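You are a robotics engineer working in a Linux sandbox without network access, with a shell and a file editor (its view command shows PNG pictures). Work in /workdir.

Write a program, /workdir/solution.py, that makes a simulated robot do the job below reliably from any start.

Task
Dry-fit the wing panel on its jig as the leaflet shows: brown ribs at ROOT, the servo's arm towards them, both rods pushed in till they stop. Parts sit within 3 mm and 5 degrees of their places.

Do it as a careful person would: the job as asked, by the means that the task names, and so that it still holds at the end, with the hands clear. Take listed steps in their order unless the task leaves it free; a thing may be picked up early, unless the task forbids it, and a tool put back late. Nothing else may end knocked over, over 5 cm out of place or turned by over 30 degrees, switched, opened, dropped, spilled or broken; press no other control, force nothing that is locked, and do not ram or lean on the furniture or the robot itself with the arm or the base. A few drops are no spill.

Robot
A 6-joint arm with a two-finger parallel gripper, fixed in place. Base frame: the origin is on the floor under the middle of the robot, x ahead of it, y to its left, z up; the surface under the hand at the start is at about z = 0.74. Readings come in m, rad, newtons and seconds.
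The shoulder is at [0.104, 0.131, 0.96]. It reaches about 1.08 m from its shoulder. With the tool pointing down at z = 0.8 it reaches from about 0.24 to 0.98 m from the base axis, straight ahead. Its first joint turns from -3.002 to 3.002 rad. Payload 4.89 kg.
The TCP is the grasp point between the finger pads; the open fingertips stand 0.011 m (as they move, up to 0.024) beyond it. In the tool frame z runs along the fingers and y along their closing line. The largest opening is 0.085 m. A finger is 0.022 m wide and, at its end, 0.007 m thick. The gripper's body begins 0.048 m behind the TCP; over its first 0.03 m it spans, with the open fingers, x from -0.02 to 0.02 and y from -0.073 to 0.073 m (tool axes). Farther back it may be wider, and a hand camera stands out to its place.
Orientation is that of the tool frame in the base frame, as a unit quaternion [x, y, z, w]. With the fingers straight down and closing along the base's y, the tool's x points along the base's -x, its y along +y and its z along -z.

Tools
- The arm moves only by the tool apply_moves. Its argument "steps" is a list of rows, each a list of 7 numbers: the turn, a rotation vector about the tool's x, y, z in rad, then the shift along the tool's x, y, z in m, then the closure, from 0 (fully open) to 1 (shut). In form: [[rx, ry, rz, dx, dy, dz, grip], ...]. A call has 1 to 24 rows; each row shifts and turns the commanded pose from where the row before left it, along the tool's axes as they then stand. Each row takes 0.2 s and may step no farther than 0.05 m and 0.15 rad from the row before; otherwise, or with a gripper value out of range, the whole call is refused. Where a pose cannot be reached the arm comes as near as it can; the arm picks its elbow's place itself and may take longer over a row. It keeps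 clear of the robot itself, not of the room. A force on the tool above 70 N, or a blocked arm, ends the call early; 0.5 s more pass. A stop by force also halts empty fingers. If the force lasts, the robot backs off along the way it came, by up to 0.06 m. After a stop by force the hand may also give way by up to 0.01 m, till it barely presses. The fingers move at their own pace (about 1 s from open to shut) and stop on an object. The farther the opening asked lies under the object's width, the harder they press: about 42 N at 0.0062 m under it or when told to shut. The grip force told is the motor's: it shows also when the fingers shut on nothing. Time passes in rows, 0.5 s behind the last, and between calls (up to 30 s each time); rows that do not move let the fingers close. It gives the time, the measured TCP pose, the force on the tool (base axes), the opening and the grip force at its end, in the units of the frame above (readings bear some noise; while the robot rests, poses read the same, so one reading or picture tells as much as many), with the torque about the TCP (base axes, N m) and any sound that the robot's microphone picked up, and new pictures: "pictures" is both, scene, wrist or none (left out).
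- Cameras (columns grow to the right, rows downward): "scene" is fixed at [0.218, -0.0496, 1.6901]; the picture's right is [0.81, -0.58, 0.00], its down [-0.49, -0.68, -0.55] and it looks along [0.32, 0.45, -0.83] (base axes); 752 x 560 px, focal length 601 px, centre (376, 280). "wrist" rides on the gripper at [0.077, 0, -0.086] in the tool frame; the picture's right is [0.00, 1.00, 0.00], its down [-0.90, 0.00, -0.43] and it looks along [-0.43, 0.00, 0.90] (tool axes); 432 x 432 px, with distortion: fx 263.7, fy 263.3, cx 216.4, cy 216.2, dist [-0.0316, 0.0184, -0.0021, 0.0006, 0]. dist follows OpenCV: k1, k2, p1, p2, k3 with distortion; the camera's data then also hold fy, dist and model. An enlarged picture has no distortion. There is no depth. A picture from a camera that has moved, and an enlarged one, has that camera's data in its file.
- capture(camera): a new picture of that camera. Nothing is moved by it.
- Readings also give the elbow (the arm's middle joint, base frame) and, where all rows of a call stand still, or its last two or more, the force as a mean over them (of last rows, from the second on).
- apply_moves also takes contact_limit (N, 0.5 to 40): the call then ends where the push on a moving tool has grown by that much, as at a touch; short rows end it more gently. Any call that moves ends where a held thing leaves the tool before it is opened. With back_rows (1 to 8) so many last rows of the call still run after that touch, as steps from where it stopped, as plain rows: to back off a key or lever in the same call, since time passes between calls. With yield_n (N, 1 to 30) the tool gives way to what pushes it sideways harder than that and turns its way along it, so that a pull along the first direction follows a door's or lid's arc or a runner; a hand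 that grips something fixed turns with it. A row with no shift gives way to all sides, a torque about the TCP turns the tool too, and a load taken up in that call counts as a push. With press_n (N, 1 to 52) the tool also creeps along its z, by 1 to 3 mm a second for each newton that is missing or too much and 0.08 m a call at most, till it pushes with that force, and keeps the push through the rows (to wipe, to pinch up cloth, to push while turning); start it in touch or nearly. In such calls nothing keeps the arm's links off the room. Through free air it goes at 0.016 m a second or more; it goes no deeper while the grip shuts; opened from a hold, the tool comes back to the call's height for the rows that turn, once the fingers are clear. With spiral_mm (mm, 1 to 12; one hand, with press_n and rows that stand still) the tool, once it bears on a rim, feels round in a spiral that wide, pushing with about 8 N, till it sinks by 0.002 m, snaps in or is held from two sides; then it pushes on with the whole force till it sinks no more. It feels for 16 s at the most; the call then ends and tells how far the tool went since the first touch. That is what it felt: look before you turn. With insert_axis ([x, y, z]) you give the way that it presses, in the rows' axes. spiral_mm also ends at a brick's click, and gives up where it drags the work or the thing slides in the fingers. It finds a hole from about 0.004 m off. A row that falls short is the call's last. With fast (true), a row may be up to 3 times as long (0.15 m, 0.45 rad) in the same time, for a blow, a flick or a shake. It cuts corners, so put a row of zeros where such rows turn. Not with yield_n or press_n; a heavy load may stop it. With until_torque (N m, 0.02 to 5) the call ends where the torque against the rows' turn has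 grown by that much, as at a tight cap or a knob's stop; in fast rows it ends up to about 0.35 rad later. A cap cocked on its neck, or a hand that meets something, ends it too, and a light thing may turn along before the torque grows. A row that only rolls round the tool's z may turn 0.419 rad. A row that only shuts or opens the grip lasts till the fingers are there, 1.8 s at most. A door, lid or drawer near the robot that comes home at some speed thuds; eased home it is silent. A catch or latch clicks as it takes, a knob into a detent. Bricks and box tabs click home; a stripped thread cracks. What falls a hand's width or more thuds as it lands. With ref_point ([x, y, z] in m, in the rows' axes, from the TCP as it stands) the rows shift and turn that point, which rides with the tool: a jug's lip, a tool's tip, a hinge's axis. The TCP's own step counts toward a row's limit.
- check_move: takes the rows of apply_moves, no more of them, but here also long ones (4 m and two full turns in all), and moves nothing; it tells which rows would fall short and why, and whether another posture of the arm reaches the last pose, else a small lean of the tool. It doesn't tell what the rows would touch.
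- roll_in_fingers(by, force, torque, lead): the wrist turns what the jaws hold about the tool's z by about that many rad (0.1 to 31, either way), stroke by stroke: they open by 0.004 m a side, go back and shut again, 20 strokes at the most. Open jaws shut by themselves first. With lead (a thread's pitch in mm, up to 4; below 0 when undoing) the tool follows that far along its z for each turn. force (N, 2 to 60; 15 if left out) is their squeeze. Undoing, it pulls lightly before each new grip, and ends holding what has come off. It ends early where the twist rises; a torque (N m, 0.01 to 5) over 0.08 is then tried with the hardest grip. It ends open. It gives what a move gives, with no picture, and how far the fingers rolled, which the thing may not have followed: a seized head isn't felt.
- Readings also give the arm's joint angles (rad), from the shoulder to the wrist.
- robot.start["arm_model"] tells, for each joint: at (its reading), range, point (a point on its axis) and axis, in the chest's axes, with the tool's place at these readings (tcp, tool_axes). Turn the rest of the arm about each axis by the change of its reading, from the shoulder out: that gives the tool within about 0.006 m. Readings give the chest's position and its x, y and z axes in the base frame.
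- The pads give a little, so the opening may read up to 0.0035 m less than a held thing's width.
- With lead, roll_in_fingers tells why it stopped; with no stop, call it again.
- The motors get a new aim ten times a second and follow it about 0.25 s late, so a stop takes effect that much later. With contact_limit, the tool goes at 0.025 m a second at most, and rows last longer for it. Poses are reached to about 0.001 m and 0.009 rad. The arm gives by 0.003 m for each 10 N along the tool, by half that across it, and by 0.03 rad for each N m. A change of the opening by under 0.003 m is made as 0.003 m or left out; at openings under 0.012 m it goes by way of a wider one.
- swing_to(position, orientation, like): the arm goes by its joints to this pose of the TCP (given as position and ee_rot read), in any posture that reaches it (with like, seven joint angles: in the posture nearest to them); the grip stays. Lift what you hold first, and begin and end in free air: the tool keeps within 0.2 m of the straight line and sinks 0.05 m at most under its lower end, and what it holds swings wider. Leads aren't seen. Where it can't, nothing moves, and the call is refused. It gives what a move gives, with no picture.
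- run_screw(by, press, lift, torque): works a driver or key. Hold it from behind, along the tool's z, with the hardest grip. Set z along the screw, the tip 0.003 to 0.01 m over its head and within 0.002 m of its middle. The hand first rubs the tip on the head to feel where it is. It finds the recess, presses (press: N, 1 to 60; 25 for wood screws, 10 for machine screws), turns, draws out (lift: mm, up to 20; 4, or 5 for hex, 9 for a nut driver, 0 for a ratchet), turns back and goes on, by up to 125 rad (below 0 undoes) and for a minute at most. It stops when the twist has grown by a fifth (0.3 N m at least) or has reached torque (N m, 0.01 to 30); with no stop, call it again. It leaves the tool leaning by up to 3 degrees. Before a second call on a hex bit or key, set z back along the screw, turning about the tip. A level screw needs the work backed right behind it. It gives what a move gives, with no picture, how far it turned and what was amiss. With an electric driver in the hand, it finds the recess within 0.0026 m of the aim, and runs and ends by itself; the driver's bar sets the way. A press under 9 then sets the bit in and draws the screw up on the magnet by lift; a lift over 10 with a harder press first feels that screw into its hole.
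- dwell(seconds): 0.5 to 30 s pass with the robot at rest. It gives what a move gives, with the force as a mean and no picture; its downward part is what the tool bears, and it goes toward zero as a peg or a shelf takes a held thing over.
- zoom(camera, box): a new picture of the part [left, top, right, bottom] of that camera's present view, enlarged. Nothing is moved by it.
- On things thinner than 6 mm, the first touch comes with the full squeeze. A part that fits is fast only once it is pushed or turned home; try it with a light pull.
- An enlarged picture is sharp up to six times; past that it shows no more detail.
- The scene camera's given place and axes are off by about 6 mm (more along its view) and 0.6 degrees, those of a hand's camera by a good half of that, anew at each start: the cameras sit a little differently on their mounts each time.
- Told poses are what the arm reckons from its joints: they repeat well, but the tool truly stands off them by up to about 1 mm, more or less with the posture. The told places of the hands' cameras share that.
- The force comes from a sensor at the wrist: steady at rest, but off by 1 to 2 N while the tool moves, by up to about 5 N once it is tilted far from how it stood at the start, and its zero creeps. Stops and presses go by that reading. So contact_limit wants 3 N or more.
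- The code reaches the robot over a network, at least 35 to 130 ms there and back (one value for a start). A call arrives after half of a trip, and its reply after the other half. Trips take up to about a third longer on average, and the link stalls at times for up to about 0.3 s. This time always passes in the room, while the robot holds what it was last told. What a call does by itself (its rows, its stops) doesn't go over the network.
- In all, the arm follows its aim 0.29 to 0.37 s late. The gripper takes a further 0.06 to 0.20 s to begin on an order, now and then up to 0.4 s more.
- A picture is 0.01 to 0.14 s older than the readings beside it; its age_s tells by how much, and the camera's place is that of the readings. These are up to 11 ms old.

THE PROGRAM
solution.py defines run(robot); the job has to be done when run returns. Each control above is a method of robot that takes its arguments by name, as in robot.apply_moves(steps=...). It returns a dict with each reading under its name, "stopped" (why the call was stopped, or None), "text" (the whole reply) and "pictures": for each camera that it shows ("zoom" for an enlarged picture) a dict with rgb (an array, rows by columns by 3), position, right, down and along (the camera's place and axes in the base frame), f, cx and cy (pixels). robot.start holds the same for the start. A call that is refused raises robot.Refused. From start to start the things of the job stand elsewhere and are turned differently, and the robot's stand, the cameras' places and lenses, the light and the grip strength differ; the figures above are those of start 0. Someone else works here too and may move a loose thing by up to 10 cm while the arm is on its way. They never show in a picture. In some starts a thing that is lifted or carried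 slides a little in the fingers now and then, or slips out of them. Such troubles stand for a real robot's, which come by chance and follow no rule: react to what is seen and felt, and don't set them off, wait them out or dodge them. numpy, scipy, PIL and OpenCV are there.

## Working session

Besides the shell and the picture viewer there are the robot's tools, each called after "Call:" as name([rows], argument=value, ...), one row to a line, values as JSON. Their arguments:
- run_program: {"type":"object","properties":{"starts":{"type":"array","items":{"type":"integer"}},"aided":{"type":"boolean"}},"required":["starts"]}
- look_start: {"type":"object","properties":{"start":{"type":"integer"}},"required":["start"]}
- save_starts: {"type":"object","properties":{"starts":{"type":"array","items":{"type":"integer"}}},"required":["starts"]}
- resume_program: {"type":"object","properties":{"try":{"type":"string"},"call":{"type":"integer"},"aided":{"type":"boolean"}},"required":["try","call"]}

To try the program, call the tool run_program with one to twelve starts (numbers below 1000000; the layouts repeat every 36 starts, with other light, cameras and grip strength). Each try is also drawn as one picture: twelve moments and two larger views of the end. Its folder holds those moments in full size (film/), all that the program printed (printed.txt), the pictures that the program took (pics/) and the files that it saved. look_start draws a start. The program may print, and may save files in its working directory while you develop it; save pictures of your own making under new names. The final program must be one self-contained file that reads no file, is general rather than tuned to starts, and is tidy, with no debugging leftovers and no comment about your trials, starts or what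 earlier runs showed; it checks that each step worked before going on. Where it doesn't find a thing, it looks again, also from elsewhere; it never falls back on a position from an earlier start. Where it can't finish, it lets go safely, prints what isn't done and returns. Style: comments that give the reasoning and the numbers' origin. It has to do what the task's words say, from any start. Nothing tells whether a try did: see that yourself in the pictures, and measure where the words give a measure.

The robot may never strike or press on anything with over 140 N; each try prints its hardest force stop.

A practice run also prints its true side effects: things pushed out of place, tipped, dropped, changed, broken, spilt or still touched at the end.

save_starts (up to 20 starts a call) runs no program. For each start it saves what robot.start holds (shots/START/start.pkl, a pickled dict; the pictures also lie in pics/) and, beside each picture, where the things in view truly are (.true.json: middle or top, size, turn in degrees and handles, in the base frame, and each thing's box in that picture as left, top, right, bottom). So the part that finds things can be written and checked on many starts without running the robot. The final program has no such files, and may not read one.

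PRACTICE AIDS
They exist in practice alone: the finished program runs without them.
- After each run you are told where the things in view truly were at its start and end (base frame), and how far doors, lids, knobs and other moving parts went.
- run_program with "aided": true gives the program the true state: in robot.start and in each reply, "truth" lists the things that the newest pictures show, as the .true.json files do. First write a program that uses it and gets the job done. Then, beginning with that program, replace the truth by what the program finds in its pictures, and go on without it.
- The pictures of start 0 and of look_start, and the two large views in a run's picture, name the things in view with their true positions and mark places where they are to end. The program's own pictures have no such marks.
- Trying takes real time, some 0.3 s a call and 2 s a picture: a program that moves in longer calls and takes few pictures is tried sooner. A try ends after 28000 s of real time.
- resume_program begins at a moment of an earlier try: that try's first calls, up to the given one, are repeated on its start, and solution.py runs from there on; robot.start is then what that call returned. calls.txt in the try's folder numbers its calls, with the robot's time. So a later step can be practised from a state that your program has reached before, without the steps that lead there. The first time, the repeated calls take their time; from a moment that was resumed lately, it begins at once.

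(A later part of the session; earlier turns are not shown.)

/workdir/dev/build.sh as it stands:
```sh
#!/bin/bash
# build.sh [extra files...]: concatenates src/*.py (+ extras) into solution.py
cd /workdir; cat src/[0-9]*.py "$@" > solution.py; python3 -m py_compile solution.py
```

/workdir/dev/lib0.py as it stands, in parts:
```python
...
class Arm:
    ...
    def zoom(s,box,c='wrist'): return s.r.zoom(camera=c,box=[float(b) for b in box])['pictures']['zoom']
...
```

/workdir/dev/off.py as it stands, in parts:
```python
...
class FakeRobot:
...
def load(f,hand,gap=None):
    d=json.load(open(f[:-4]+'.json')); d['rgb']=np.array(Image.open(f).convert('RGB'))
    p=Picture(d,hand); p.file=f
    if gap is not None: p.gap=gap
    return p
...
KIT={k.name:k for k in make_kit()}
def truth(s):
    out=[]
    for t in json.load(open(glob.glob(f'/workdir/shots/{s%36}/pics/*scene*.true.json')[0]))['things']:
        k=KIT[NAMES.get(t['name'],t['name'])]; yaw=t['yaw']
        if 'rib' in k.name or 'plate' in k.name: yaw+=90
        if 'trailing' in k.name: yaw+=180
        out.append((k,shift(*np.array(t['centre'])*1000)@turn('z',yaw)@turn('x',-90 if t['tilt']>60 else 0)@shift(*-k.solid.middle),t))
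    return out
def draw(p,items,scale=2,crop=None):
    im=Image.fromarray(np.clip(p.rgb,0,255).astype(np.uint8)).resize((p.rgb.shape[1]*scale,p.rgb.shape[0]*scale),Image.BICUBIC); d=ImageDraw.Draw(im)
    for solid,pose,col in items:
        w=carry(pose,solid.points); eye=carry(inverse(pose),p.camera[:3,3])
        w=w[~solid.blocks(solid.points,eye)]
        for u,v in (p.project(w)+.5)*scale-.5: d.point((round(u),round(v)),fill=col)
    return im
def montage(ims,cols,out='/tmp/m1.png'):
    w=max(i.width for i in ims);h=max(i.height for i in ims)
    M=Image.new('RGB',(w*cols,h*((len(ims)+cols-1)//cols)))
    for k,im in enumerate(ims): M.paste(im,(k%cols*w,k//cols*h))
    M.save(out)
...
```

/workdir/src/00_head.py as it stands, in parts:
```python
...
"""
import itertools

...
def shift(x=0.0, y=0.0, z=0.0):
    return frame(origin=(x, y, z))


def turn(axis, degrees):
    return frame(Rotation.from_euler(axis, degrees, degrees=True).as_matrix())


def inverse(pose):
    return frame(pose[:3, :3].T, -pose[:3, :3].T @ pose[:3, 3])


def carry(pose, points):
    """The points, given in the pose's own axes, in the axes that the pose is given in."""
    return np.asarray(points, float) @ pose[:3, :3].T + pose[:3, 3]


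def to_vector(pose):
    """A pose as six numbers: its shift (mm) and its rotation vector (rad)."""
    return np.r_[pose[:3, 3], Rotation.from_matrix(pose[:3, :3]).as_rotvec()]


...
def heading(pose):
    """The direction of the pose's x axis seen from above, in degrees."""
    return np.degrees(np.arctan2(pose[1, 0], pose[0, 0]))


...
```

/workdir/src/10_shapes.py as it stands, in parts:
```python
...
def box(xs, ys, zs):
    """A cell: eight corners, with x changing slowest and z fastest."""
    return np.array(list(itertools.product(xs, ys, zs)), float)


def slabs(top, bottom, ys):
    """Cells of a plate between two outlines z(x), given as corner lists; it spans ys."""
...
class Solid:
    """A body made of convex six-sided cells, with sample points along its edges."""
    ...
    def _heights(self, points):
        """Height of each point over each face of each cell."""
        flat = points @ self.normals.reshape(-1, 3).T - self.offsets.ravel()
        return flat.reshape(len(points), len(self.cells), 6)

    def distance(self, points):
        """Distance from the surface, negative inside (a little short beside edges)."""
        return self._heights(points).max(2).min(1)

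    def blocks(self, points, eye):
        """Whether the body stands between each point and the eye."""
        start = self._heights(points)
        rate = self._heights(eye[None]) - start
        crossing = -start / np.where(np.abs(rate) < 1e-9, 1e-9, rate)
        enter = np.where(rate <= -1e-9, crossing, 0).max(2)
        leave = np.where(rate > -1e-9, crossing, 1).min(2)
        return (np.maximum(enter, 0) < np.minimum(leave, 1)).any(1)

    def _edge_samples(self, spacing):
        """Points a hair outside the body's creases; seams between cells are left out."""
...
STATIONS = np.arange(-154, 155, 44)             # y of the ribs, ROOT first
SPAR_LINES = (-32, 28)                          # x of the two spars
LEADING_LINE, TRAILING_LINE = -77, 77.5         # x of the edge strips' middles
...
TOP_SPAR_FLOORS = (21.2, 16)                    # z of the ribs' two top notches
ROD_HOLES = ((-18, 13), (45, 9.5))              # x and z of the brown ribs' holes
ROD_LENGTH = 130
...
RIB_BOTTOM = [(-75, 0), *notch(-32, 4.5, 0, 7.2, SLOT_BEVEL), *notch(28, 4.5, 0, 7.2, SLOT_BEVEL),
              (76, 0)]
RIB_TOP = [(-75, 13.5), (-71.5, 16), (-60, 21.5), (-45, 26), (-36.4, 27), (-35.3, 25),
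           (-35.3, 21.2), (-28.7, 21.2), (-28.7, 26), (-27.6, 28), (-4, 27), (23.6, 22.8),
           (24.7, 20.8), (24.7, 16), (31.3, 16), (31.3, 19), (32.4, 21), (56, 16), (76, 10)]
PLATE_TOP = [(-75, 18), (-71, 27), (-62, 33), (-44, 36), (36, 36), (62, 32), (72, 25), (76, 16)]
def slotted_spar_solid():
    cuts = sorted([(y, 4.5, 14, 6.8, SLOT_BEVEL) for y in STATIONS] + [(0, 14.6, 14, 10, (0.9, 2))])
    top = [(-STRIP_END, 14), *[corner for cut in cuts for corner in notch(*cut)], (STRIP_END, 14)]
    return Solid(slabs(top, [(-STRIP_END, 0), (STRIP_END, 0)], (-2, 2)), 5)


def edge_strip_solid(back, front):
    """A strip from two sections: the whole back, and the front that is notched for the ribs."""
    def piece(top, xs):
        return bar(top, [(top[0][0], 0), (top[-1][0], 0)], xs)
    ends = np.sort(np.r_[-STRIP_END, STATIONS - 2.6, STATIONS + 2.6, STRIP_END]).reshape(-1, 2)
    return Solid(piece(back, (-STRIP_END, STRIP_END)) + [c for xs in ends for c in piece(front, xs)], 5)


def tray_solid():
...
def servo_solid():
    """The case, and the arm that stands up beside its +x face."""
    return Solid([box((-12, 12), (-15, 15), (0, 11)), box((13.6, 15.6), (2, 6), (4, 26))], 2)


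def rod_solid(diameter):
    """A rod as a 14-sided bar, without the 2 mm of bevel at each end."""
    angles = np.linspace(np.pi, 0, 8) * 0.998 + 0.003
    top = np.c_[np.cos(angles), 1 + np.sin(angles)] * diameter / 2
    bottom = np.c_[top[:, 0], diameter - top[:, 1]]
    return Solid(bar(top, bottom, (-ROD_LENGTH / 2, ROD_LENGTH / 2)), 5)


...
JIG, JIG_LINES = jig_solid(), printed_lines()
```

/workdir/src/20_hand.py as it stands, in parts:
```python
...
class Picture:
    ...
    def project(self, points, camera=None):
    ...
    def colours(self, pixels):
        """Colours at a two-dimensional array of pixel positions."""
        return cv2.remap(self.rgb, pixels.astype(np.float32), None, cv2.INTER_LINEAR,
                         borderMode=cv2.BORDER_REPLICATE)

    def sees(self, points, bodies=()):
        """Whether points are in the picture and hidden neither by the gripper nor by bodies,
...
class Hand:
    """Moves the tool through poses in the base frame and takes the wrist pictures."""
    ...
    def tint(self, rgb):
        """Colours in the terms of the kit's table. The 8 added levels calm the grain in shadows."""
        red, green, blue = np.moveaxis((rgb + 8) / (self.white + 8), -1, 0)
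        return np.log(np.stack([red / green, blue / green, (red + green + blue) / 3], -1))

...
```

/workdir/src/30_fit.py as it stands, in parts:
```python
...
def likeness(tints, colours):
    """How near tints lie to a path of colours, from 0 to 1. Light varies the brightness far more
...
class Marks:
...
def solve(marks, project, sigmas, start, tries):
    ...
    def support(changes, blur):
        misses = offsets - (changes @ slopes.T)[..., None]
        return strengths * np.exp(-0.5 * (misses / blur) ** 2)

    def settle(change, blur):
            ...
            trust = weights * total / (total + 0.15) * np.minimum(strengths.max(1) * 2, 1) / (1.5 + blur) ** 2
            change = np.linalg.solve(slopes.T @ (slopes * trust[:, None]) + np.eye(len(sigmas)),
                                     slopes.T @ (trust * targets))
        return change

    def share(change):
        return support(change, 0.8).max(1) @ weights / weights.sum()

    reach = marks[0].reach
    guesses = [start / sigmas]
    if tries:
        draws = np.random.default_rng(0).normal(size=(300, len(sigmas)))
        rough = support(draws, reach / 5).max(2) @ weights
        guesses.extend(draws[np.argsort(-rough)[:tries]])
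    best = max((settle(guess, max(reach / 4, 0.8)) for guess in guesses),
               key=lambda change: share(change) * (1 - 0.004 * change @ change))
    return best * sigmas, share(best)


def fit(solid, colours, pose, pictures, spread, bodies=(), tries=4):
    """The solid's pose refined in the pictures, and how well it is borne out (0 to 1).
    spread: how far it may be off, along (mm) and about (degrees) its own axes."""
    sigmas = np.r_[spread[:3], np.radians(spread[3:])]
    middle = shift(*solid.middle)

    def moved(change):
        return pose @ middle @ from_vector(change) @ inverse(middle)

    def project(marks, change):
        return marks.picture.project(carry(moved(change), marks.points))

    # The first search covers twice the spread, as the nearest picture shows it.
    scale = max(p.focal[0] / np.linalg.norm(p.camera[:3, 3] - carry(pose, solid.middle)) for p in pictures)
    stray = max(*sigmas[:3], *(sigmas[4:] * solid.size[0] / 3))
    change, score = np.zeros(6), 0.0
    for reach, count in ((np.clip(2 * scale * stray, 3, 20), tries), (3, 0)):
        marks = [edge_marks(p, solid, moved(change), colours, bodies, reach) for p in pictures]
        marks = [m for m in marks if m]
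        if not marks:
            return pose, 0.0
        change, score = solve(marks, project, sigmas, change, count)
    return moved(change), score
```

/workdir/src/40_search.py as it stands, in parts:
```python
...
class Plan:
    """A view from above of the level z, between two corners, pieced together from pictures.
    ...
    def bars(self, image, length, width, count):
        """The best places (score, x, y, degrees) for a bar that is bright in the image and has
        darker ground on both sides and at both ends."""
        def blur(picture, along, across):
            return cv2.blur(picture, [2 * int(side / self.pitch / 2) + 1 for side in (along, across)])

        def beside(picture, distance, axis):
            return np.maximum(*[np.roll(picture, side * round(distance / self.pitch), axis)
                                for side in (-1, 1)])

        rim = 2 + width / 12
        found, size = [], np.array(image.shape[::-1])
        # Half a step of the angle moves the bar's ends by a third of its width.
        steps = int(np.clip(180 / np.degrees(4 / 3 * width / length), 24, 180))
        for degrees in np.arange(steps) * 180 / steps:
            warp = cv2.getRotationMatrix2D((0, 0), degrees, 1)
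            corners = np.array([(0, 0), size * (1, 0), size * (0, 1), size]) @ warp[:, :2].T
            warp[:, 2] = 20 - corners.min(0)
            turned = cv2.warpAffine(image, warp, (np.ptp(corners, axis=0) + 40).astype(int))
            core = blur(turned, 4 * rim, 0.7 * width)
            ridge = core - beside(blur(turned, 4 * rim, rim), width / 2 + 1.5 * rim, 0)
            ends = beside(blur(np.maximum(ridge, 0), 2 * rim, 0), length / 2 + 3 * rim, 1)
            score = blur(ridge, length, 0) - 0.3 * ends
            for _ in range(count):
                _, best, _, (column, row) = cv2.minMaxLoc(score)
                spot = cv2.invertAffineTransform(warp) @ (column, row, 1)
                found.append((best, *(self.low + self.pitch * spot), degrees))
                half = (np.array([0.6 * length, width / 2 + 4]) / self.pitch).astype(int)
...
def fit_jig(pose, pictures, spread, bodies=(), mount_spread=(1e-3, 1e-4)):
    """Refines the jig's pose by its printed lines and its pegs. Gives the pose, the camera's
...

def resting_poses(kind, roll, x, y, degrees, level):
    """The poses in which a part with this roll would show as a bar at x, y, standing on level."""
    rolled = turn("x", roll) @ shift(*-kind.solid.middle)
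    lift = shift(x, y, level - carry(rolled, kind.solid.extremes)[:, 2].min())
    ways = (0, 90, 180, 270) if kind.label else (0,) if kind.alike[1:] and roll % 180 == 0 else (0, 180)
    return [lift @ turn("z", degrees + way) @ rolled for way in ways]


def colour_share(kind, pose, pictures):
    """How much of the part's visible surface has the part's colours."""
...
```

```bash
cd /workdir/dev && cat > o_servo.py <<'E'
from off import *
h=Hand(FakeRobot()); fs=sorted(glob.glob('/workdir/runs/007_start0/pics/*.png'))[-40:]
P=[load(f,h) for f in fs]
J=shift(574.6,430.5,758); t0=time.time()
J,sc=fit_jig(J,P[:15],(2,.3),mount_spread=(2,.5)); print(to_vector(J),sc,to_vector(h.mount_error)*[1,1,1,1e3,1e3,1e3],time.time()-t0)
J,sc=fit_jig(J,P[:15],(.5,.1),mount_spread=(.5,.1)); print(to_vector(J),sc,to_vector(h.mount_error)*[1,1,1,1e3,1e3,1e3])
pickle.dump((J,h.mount_error),open('he007.pkl','wb'))
h.white=np.array([212,197.6,172])
pics=[P[17],P[20],P[23]]; k=KIT['servo']
plan=Plan([P[15]],(650,500),(800,680),751,1)
bar=plan.bars(likeness(h.tint(plan.rgb),k.label[0]).astype(np.float32),19,19,1)[0]; print(bar)
fits=[fit(k.solid,k.colours,T,pics,(2,2,1,1,1,5)) for T in resting_poses(k,0,*bar[1:],740)]
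print([f[1] for f in fits]); T=max(fits,key=lambda f:f[1])[0]; print(to_vector(T))
ims=[draw(p,[(k.solid,T,(0,255,255))],3) for p in pics]
def crop(im,p,T,s):
    u,v=p.project(carry(T,s.middle))*3; return im.crop((u-330,v-330,u+330,v+330))
ims=[crop(im,p,T,k.solid) for im,p in zip(ims,pics)]
for p in pics:
    for q in [(0,-7,11),(0,13,11),(14.6,4,24),(14.6,4,18)]: print(q,h.tint(p.colours(p.project(carry(T,[q]))[None]))[0,0])
k=KIT['servo tray']; pics=[P[16],P[19],P[22]]
T,sc=fit(k.solid,k.colours,shift(738.5,500.5,754),pics,(1,1,1,1,1,1)); print(to_vector(T),sc)
for p in pics: print(h.tint(p.colours(p.project(carry(T,[(0,0,3)]))[None]))[0,0])
ims+=[draw(p,[(k.solid,T,(255,255,0))],3).resize((660,660),Image.LANCZOS) for p in pics]
montage(ims,3)
E
python3 o_servo.py
```

```text
[574.58 430.37 757.98  -0.    -0.     0.  ] 0.8221086511153434 [ 0.29  1.26 -1.02 -3.16  4.66 -9.88] 0.7831144332885742
[574.58 430.37 757.98  -0.    -0.     0.  ] 0.8224638902000143 [ 0.29  1.26 -1.02 -3.16  4.66 -9.91]
(0.4930897057056427, np.float64(734.6001451209486), np.float64(600.8199942229679), np.float64(82.5))
[np.float64(0.23886610689223872), np.float64(0.1375933273829575), np.float64(0.2534509340098016), np.float64(0.15386286014693998)]
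[737.22 601.29 739.14  -0.01  -0.01  -1.74]
(0, -7, 11) [ 1.22 -0.2  -0.8 ]
(0, 13, 11) [ 0.04  0.03 -1.65]
(14.6, 4, 24) [0.   0.02 0.  ]
(14.6, 4, 18) [-0.04 -0.02 -0.52]
(0, -7, 11) [ 1.13 -0.21 -0.77]
(0, 13, 11) [ 0.04 -0.04 -1.53]
(14.6, 4, 24) [-0.02 -0.01 -0.56]
(14.6, 4, 18) [-0.03 -0.01 -0.61]
(0, -7, 11) [ 0.77  0.01 -0.62]
(0, 13, 11) [ 0.01  0.06 -1.47]
(14.6, 4, 24) [ 0.1  -0.09 -0.49]
(14.6, 4, 18) [ 0.18 -0.15 -0.67]
[738.71 500.86 754.45  -0.    -0.     0.  ] 0.3554162558153399
[-0.41  0.45 -0.52]
[-0.44  0.46 -0.57]
[-0.33  0.4  -0.55]
```

View /tmp/m1.png

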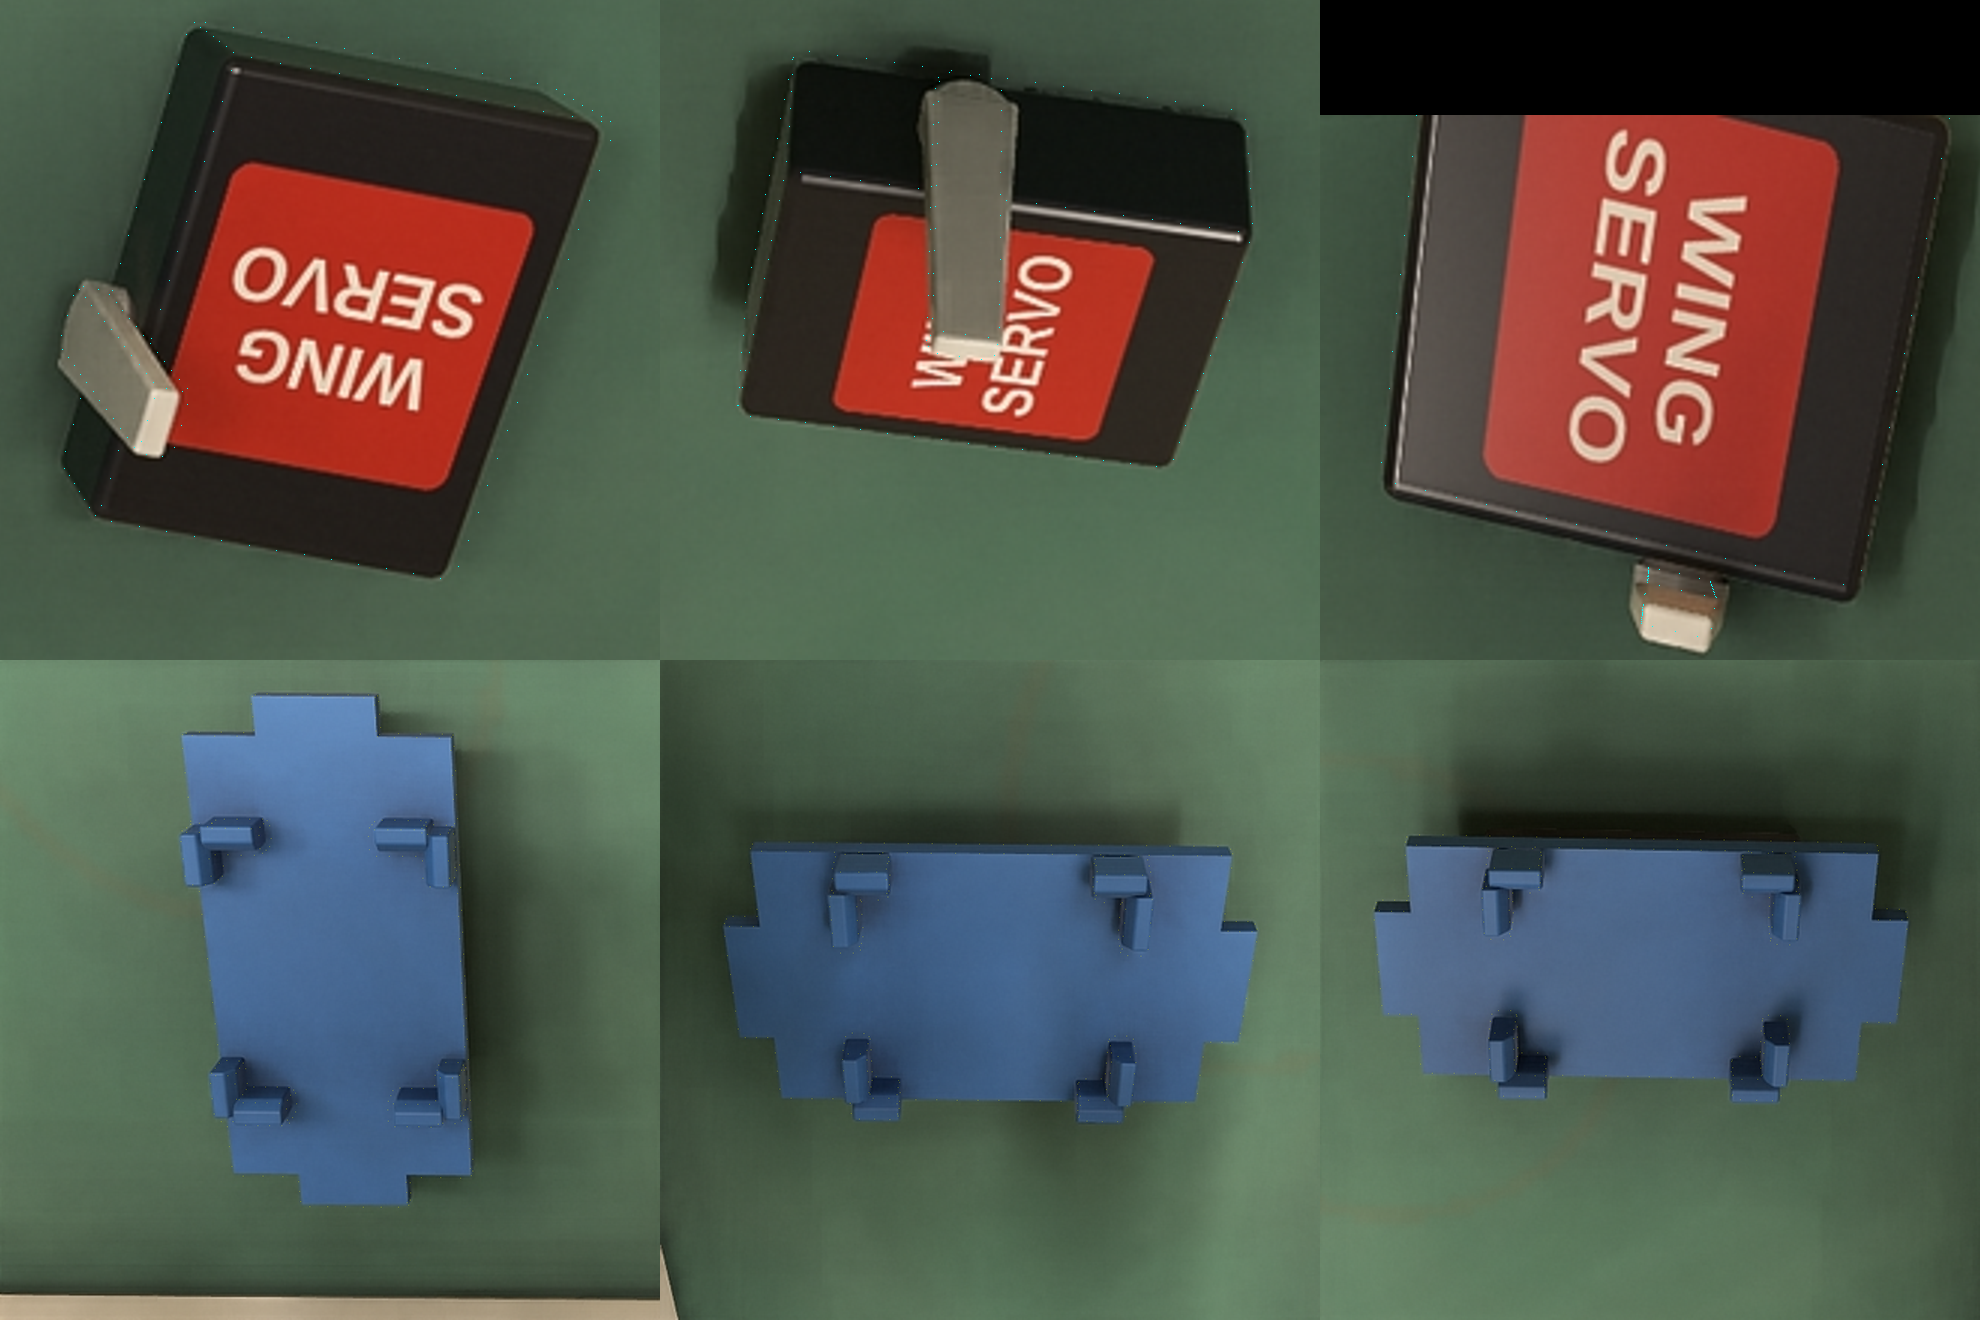

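```bash
cd /workdir && python3 - <<'E'
s=open('src/10_shapes.py').read()
s=s.replace('''    """The case, and the arm that stands up beside its +x face."""
    return Solid([box((-12, 12), (-15, 15), (0, 11)), box((13.6, 15.6), (2, 6), (4, 26))], 2)
''','''    """The case, its label, and the arm that stands up beside its +x face."""
    arm = [(x, 4 + side * half, z) for x in (13.6, 15.6) for side in (-1, 1)
           for half, z in ((3, 4), (2, 26.5))]
    return Solid([box((-12, 12), (-15, 15), (0, 11)), box((-9, 9), (-9, 9), (11, 11.05)), arm], 2)
''')
s=s.replace('''        return self._heights(points).max(2).min(1)
''','''        return self._heights(points).max(2).min(1)

    def clearance(self, points, most):
        """The least distance of any of the points, or most if they are all farther off."""
        near = points[((points > self.low - most) & (points < self.high + most)).all(1)]
        return self.distance(near).min(initial=most)

    def core(self):
        """Points well inside the body, spread all over its length."""
        points = self.middle + (self.points - self.middle) * (0.97, 0.4, 0.85)
        return points[self.distance(points) < 0]
''')
open('src/10_shapes.py','w').write(s)

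s=open('src/30_fit.py').read()
old=s[s.index("    reach = marks[0].reach\n"):s.index("def fit(solid")]
new='''    def best_of(guesses, blur, count):
        rough = support(guesses, blur).max(2) @ weights
        return [settle(guess, blur) for guess in guesses[np.argsort(-rough)[:count]]]

    def merit(change):
        return share(change) * (1 - 0.004 * change @ change)

    blur = max(marks[0].reach / 4, 0.8)
    best = settle(start / sigmas, blur)
    if tries:
        draws = np.random.default_rng(0).normal(size=(200, len(sigmas)))
        best = max([best, *best_of(draws, blur, tries)], key=merit)
        # Long edges leave the first coordinate open, so that one is scanned by itself.
        scan = np.array([[first, *best[1:]] for first in np.linspace(-3, 3, 41)])
        best = max([best, *best_of(scan, 1, 2)], key=merit)
    return best * sigmas, share(best)


'''
s=s.replace(old,new).replace("bodies=(), tries=4","bodies=(), tries=3")
open('src/30_fit.py','w').write(s)

s=open('src/40_search.py').read()
s=s.replace("rim = 2 + width / 12","rim = min(2 + width / 12, 6)").replace("core = blur(turned, 4 * rim, 0.7 * width)","core = blur(turned, 4 * rim, max(0.7 * width, width - 8))")
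s=s.replace("steps = int(np.clip(180 / np.degrees(4 / 3 * width / length), 24, 180))","steps = int(np.clip(180 / np.degrees(4 / 3 * min(width, 12) / length), 18, 180))")
s=s[:s.index("def resting_poses")]+'''def colour_share(kind, pose, pictures, bodies=()):
    """How much of the part shows in its own colours, judged by the patch that does worst."""
    shares = []
    for points, colours in kind.patches:
        points = carry(pose, points)
        tints = [p.owner.tint(p.colours(p.project(points[seen])[None]))[0]
                 for p in pictures for seen in [p.sees(points, bodies)] if seen.any()]
        if tints:
            shares.append(likeness(np.concatenate(tints), colours).mean())
    return min(shares, default=0.0)


def best_match(kind, poses, pictures, spread, bodies=()):
    """The part as it shows in the pictures, fitted from whichever of the poses does best."""
    matches = []
    for pose in poses:
        pose, edges = fit(kind.solid, kind.colours, pose, pictures, spread, bodies)
        matches.append(Part(kind, pose, edges, colour_share(kind, pose, pictures, bodies)))
    debug("match", kind.name, *["%.2f/%.2f" % (m.edges, m.colour) for m in matches])
    return max(matches, key=lambda match: match.score)


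def search(wanted, pictures, plan, table, known):
    """Finds parts of the wanted kinds (a list, with repeats) other than the known parts."""
    tints = pictures[0].owner.tint(cv2.GaussianBlur(plan.rgb, (0, 0), 0.7)).astype(np.float32)
    found = []

    def missing(kind):
        return wanted.count(kind) - sum(part.kind is kind for part in found)

    def candidates(kind, rolls):
        size = kind.solid.size[[0, 2 if rolls[0] else 1]]
        image = likeness(tints, kind.colours)
        if kind.name == "servo":        # its red label sets it apart from all other dark things
            image, size = likeness(tints, SERVO_LABEL), (18, 18)
        if kind.name == "black rod":    # on its black cradle it shows only by its gleam
            gleam = cv2.blur(np.abs(cv2.Laplacian(tints[..., 2], -1)), (3, 3))
            image *= np.clip(0.2 + gleam / 0.25, 0, 1)
        count = missing(kind) + sum(part.kind is kind for part in known + found) + 3
        for strength, x, y, degrees in plan.bars(image.astype(np.float32), *size, count):
            debug("bar", kind.name, rolls, "%.2f" % strength, np.round([x, y, degrees]))
            if strength > 0.18:
                # Racks hold things 8 to 20 mm over the table.
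                poses = [pose for roll in rolls for pose in
                         kind.reversals(kind.resting(roll, x, y, degrees, table + (3 if roll else 9)))]
                yield best_match(kind, poses, pictures, (4, 3, 7, 3, 2, 1 + 150 / size[0]))

    # Most parts stand upright; those that aren't found so are looked for on their sides.
    for sides in (slice(0, 1), slice(1, None)):
        matches = [match for kind in dict.fromkeys(wanted) if missing(kind) and kind.rolls[sides]
                   for match in candidates(kind, kind.rolls[sides])]
        for match in sorted(matches, key=lambda match: -match.score):
            if match.sure and missing(match.kind) and not any(map(match.overlaps, known + found)):
                found.append(match)
    return found


'''
open('src/40_search.py','w').write(s)
E
cat > src/15_kinds.py <<'E'
# A colour is three logarithms: red over green, blue over green, and brightness, each against the
# jig's white. A thing's colours are a path from its lit faces to its shaded ones.
WHITE = [(0, 0, 0.2), (0, -0.03, -0.7)]
FIXTURE = [(-0.03, 0.09, -0.9), (-0.05, 0.05, -1.9)]
SERVO_LABEL = [(0.75, 0, -0.5), (1.25, -0.2, -0.9)]


@dataclass(eq=False)
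class Kind:
    """A kind of part."""
    name: str
    solid: Solid
    colours: list
    places: list                    # its poses on the jig
    entry: float                    # how far over its place it can first touch something
    depths: tuple                   # how far the fingertips go down past its top, best first
    stations: tuple = (0,)          # where along it the fingers may hold
    rolls: tuple = (0,)             # turns about its length, in degrees, on which it can lie
    symmetric: bool = False         # whether it is the same end for end
    patches: list = None            # pairs of points and the colours that they show

    def __post_init__(self):
        if not self.patches:
            core = self.solid.core()
            pieces = np.array_split(core[np.argsort(core[:, 0])], 1 + int(self.solid.size[0] / 100))
            self.patches = [(piece, self.colours) for piece in pieces]

    def resting(self, roll, x, y, degrees, level):
        """The pose in which it lies on that level with its middle over x, y."""
        rolled = turn("z", degrees) @ turn("x", roll) @ shift(*-self.solid.middle)
        return shift(x, y, level - carry(rolled, self.solid.extremes)[:, 2].min()) @ rolled

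    def reversals(self, pose):
        """The pose, and those turned about the vertical that look much like it from afar."""
        if self.symmetric and abs(pose[2, 2]) > 0.7:
            return [pose]
        middle = pose @ shift(0, 0, self.solid.middle[2])
        axis = "xyz"[np.abs(pose[2, :3]).argmax()]
        ways = (0, 90, 180, 270) if self.solid.size[0] < 1.5 * self.solid.size[1] else (0, 180)
        return [middle @ turn(axis, way) @ inverse(middle) @ pose for way in ways]


def make_kit():
    """The kinds of parts, in the order in which the leaflet fits them."""
    spanwise = turn("z", -90)
    strip = dict(entry=8, stations=np.arange(-128, 129, 8))
    edge = dict(strip, rolls=(0, 90, -90, 180))
    rib = dict(entry=16, depths=(12, 8), stations=np.arange(-50, 51, 5), rolls=(0, 90, -90))
    rib_solid = Solid(slabs(RIB_TOP, RIB_BOTTOM, (-2, 2)))
    leading = edge_strip_solid([(-7, 6), (-5.5, 9.7), (-2, 12.7), (1.4, 14)], [(1.4, 14), (7, 16)])
    trailing = edge_strip_solid([(-6.5, 9), (0.9, 10.4)], [(0.9, 10.4), (6.5, 11.5)])
    servo_patches = [(box((-7, 7), (-7, 7), (11, 11)), SERVO_LABEL),
                     (np.linspace((14.6, 4, 16), (14.6, 4, 26), 8), WHITE)]
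    kit = [
        Kind("slotted spar", slotted_spar_solid(),
             [(0.27, -0.41, -0.4), (0.25, -0.45, -1.2), (0.24, -0.2, -0.95)],
             [shift(x) @ spanwise for x in SPAR_LINES],
             depths=(10, 7), rolls=(0, 90), symmetric=True, **strip),
        Kind("leading edge strip", leading, [(0.1, -0.19, 0.05), (0.09, -0.28, -0.7)],
             [shift(LEADING_LINE) @ spanwise], depths=(14.5,), **edge),
        Kind("trailing edge strip", trailing, WHITE,
             [shift(TRAILING_LINE) @ turn("z", 90)], depths=(9.5,), **edge),
        Kind("servo tray", tray_solid(), [(-0.38, 0.42, -0.45), (-0.5, 0.5, -1.2)],
             [shift(-2, 0, 10)], entry=4, depths=(5, 2.5), symmetric=True),
        Kind("servo", servo_solid(), [(-0.03, 0, -2.2), (0.03, 0, -1.2), *SERVO_LABEL, *WHITE],
             [shift(-2, 0, 13) @ spanwise], entry=5.5, depths=(4.6,), patches=servo_patches),
        Kind("brown rib", rib_solid, [(0.26, -0.21, -0.9), (0.37, -0.43, -1.7)],
             [shift(0, y) for y in STATIONS[:2]], **rib),
        Kind("pale rib", rib_solid, [(0.21, -0.38, -0.35), (0.18, -0.42, -1.1)],
             [shift(0, y) for y in STATIONS[2:7]], **rib),
        Kind("tip plate", Solid(slabs(PLATE_TOP, RIB_BOTTOM, (-2, 2))),
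             [(0.28, -0.8, -0.4), (0.33, -1.7, -0.9)], [shift(0, STATIONS[7])], **rib),
        # A top spar is aimed to end 1 mm short of the tip plate.
        Kind("top spar", Solid([box((-156, 156), (-3, 3), (0, 6))], 5),
             [(0.49, -0.24, -0.4), (0.53, -0.3, -1.1)],
             [shift(x, -5, z) @ spanwise for x, z in zip(SPAR_LINES, TOP_SPAR_FLOORS)],
             depths=(4.8,), symmetric=True, **strip),
    ]
    # A rod stops on the first pale rib, which has no holes. It is held 42 mm from its tail,
    # clear of the cradle's posts, which stand 15 to 28 mm from each end.
    middle = STATIONS[2] - 2 - ROD_LENGTH / 2
    rods = (("black rod", 8, [(-0.02, 0.07, -0.7), (-0.02, 0.02, -1.9)]),
            ("steel rod", 6, [(-0.01, 0.02, 0.2), (-0.06, -0.02, -0.9)]))
    for (name, diameter, colours), (x, z) in zip(rods, ROD_HOLES):
        kit.append(Kind(name, rod_solid(diameter), colours,
                        [shift(x, middle, z - diameter / 2) @ spanwise], entry=0,
                        depths=(diameter / 2 + 3,), stations=(-23, 23), symmetric=True))
    return kit


@dataclass(eq=False)
class Part:
    """A part as last seen, with the shares of its edges and of its colours that showed."""
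    kind: Kind
    pose: np.ndarray
    edges: float
    colour: float
    place: np.ndarray = None        # its place on the jig, once it sits there

    @property
    def middle(self):
        return carry(self.pose, self.kind.solid.middle)

    @property
    def score(self):
        return self.edges * self.colour

    @property
    def sure(self):
        return self.edges > 0.2 and self.colour > 0.5

    def overlaps(self, other):
        """Whether two sightings claim the same spot, as seen from above."""
        for one, two in ((self, other), (other, self)):
            axis = carry(one.pose, np.linspace((-0.5, 0, 0), (0.5, 0, 0), 20) * one.kind.solid.size)
            outline = carry(two.pose, two.kind.solid.extremes)[:, :2].astype(np.float32)
            axis += one.middle - one.pose[:3, 3]
            inside = [cv2.pointPolygonTest(cv2.convexHull(outline), point[:2], True) > -2 for point in axis]
            if np.mean(inside) > 0.4 and abs(one.middle[2] - two.middle[2]) < 18:
                return True
        return False


E
sed -i 's/^import itertools/import itertools\nfrom dataclasses import dataclass/; /^from scipy.optimize/d' src/00_head.py
cat >> dev/off.py <<'E'
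solution.debug=lambda *a: None
E
cat > dev/o_search.py <<'E'
from off import *
if sys.argv[1]=='v': solution.debug=print
for s in map(int,sys.argv[2:]):
    h=Hand(FakeRobot()); pics=[load(f,h) for f in sorted(glob.glob(f'/workdir/runs/010_start{s}/pics/*zoom.png'))]
    tr=truth(s); tp=[T for k,T,t in tr if k.name=='tip plate'][0]
    J=shift(tp[0,3]+6,tp[1,3]-292,758)
    J,sc=fit(JIG,[],J,pics,(4,4,3,.5,.5,.7)); J,sc=fit_jig(J,pics,(1.5,.3),mount_spread=(1,.3)); print(to_vector(J),sc)
    h.white=np.array({0:[212,197.6,172],1:[181,172,152],8:[176,169,148],17:[162,158,143.5]}[s])
    t0=time.time(); plan=Plan(pics,J[:2,3]+(-290,-560),J[:2,3]+(400,480),756,1.25)
    F=search([k for k in KIT.values() for _ in k.places],pics,plan,740,[]); print(len(F),time.time()-t0)
    for p in sorted(F,key=lambda p:p.kind.name):
        c=[(np.linalg.norm(carry(T,k.solid.middle)-p.middle),T) for k,T,t in tr if k is p.kind]
        e=to_vector(inverse(min(c,key=lambda a:a[0])[1])@p.pose)*[1,1,1,57,57,57] if c else (p.middle,heading(p.pose))
        print('  %-20s %.2f %.2f'%(p.kind.name,p.edges,p.colour),e)
E
dev/build.sh && cd dev && python3 o_search.py q 17 0 8
```

```text
[573.49 329.29 757.59  -0.    -0.     0.  ] 0.7199774977235156
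18 20.281280517578125
  black rod            0.27 0.88 [  0.58   1.25   2.86  -1.08  -1.66 178.73]
  brown rib            0.47 0.87 [-1.48 -0.87 -0.47  0.32 -0.09  0.04]
  brown rib            0.40 0.85 [-1.66 -1.39 -1.25 -0.09 -0.32  0.14]
  leading edge strip   0.40 0.97 [-1.15 -0.58 -0.01 -0.02 -0.07  0.09]
  pale rib             0.60 0.93 [-1.05 -1.32 -1.29 -0.31 -0.64  0.07]
  pale rib             0.57 0.96 [-1.59 -0.65  0.16  0.59 -0.22  0.02]
  pale rib             0.51 0.89 [-1.44 -1.07 -0.22 -0.29 -0.06  0.09]
  pale rib             0.45 0.81 [-1.64 -0.93 -0.01 -0.09 -0.21  0.08]
  pale rib             0.27 0.58 [ -13.35   -1.38    2.54   -0.85   -2.51 -178.53]
  servo                0.25 0.80 (array([699.5 , 502.16, 752.58]), np.float64(86.85690128536665))
  servo tray           0.44 0.99 (array([738.57, 399.56, 756.64]), np.float64(-0.19271052709240397))
  slotted spar         0.45 0.92 [-1.18 -0.65 -0.61  0.11 -0.26  0.13]
  slotted spar         0.62 0.88 [  -1.52   -0.37   -0.36    0.81    0.72 -179.02]
  steel rod            0.33 0.93 [  1.11   0.74  -3.39  -2.47   0.42 178.26]
  tip plate            0.59 0.88 [  -2.26   -3.61   -5.24    0.23   -4.35 -178.96]
  top spar             0.77 0.96 [-0.91 -0.49  0.04 -0.32  0.02  0.08]
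  top spar             0.73 0.98 [-0.94 -0.14  0.3   3.25  0.1   0.08]
  trailing edge strip  0.52 0.99 [ 1.05  0.49  0.15 -0.05  0.    0.09]
[574.58 431.77 756.09  -0.    -0.     0.  ] 0.8372284357750567
16 20.52204918861389
  black rod            0.22 0.67 [ 20.54   3.88 -11.11  -0.19   2.95 178.96]
  brown rib            0.66 0.98 [-1.55  1.31 -0.51 -0.66 -0.03  0.12]
  brown rib            0.54 0.74 [-1.08  1.61 -1.27  0.27 -0.13  0.07]
  leading edge strip   0.62 0.91 [-0.01  1.67 -1.55 -0.02 -0.22  0.11]
  pale rib             0.66 0.95 [-1.45  1.42 -0.68 -0.28 -0.12  0.04]
  pale rib             0.66 0.91 [-1.51  1.47 -0.52 -0.01 -0.06  0.03]
  pale rib             0.65 0.92 [-0.41  1.64 -3.36  0.09 -0.69  0.09]
  pale rib             0.62 0.92 [-1.02  1.56 -1.28 -0.04 -0.25  0.08]
  pale rib             0.58 0.83 [-1.29  1.49 -1.34 -0.   -0.33  0.08]
  servo                0.36 0.97 (array([735.08, 601.07, 755.54]), np.float64(-99.9035070383443))
  servo tray           0.53 0.99 (array([738.35, 502.18, 757.46]), np.float64(0.2242853753479025))
  slotted spar         0.55 0.97 [  -0.04    1.68   -2.49    2.28    0.43 -178.71]
  steel rod            0.45 0.88 [  0.5    3.58  -8.18  -0.45   0.39 178.97]
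  top spar             0.78 0.93 [  -0.2    -2.13   -1.53   -0.27   -5.63 -178.76]
  top spar             0.73 0.96 [ 0.13  1.79 -1.35  0.67  0.06  0.04]
  trailing edge strip  0.73 0.98 [ 0.07 -1.81 -1.44 -0.92  0.17  0.09]
[573.8  330.41 754.84  -0.    -0.     0.  ] 0.8659824572274789
18 18.5035457611084
  black rod            0.34 0.98 [ -0.98   0.22  -6.34  -2.21   2.64 178.57]
  brown rib            0.53 0.88 [-1.5  -0.2  -3.16 -0.03 -0.14  0.03]
  brown rib            0.50 0.84 [-1.33 -0.19 -3.35 -0.13 -0.06  0.05]
  leading edge strip   0.46 0.95 [-0.95  0.74 -3.01  0.12  0.07  0.02]
  pale rib             0.68 0.95 [-1.29 -0.24 -3.33  0.04 -0.12  0.01]
  pale rib             0.60 0.96 [-1.56 -0.34 -2.98 -0.13 -0.04  0.05]
  pale rib             0.58 0.89 [-1.44 -0.17 -3.1  -0.08 -0.08  0.03]
  pale rib             0.51 0.79 [-1.5  -0.29 -2.98 -0.2  -0.12  0.04]
  pale rib             0.45 0.76 [-1.37 -0.53 -3.11 -1.04  0.55 -0.02]
  servo                0.29 0.71 (array([728.31, 484.35, 748.62]), np.float64(137.43113630313366))
  servo tray           0.49 1.00 (array([738.57, 400.05, 753.61]), np.float64(-0.1466846954751171))
  slotted spar         0.54 0.93 [-0.99  0.67 -3.37 -0.06 -0.07  0.04]
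  slotted spar         0.37 0.50 [ -30.57    0.61   -0.93   -5.75   -1.19 -178.92]
  steel rod            0.33 0.91 [  -0.53    1.58   -8.17   -0.09   -0.73 -178.94]
  tip plate            0.75 0.90 [  -2.23   -2.47   -8.61    0.39   -4.99 -178.88]
  top spar             0.88 0.99 [  -0.56    0.08   -3.11   -0.1    -5.03 -178.75]
  top spar             0.82 0.94 [  1.22  -0.57  -2.95  -5.3    1.49 178.56]
  trailing edge strip  0.63 0.99 [ 0.7  -0.71 -3.3   0.   -0.02  0.01]
```

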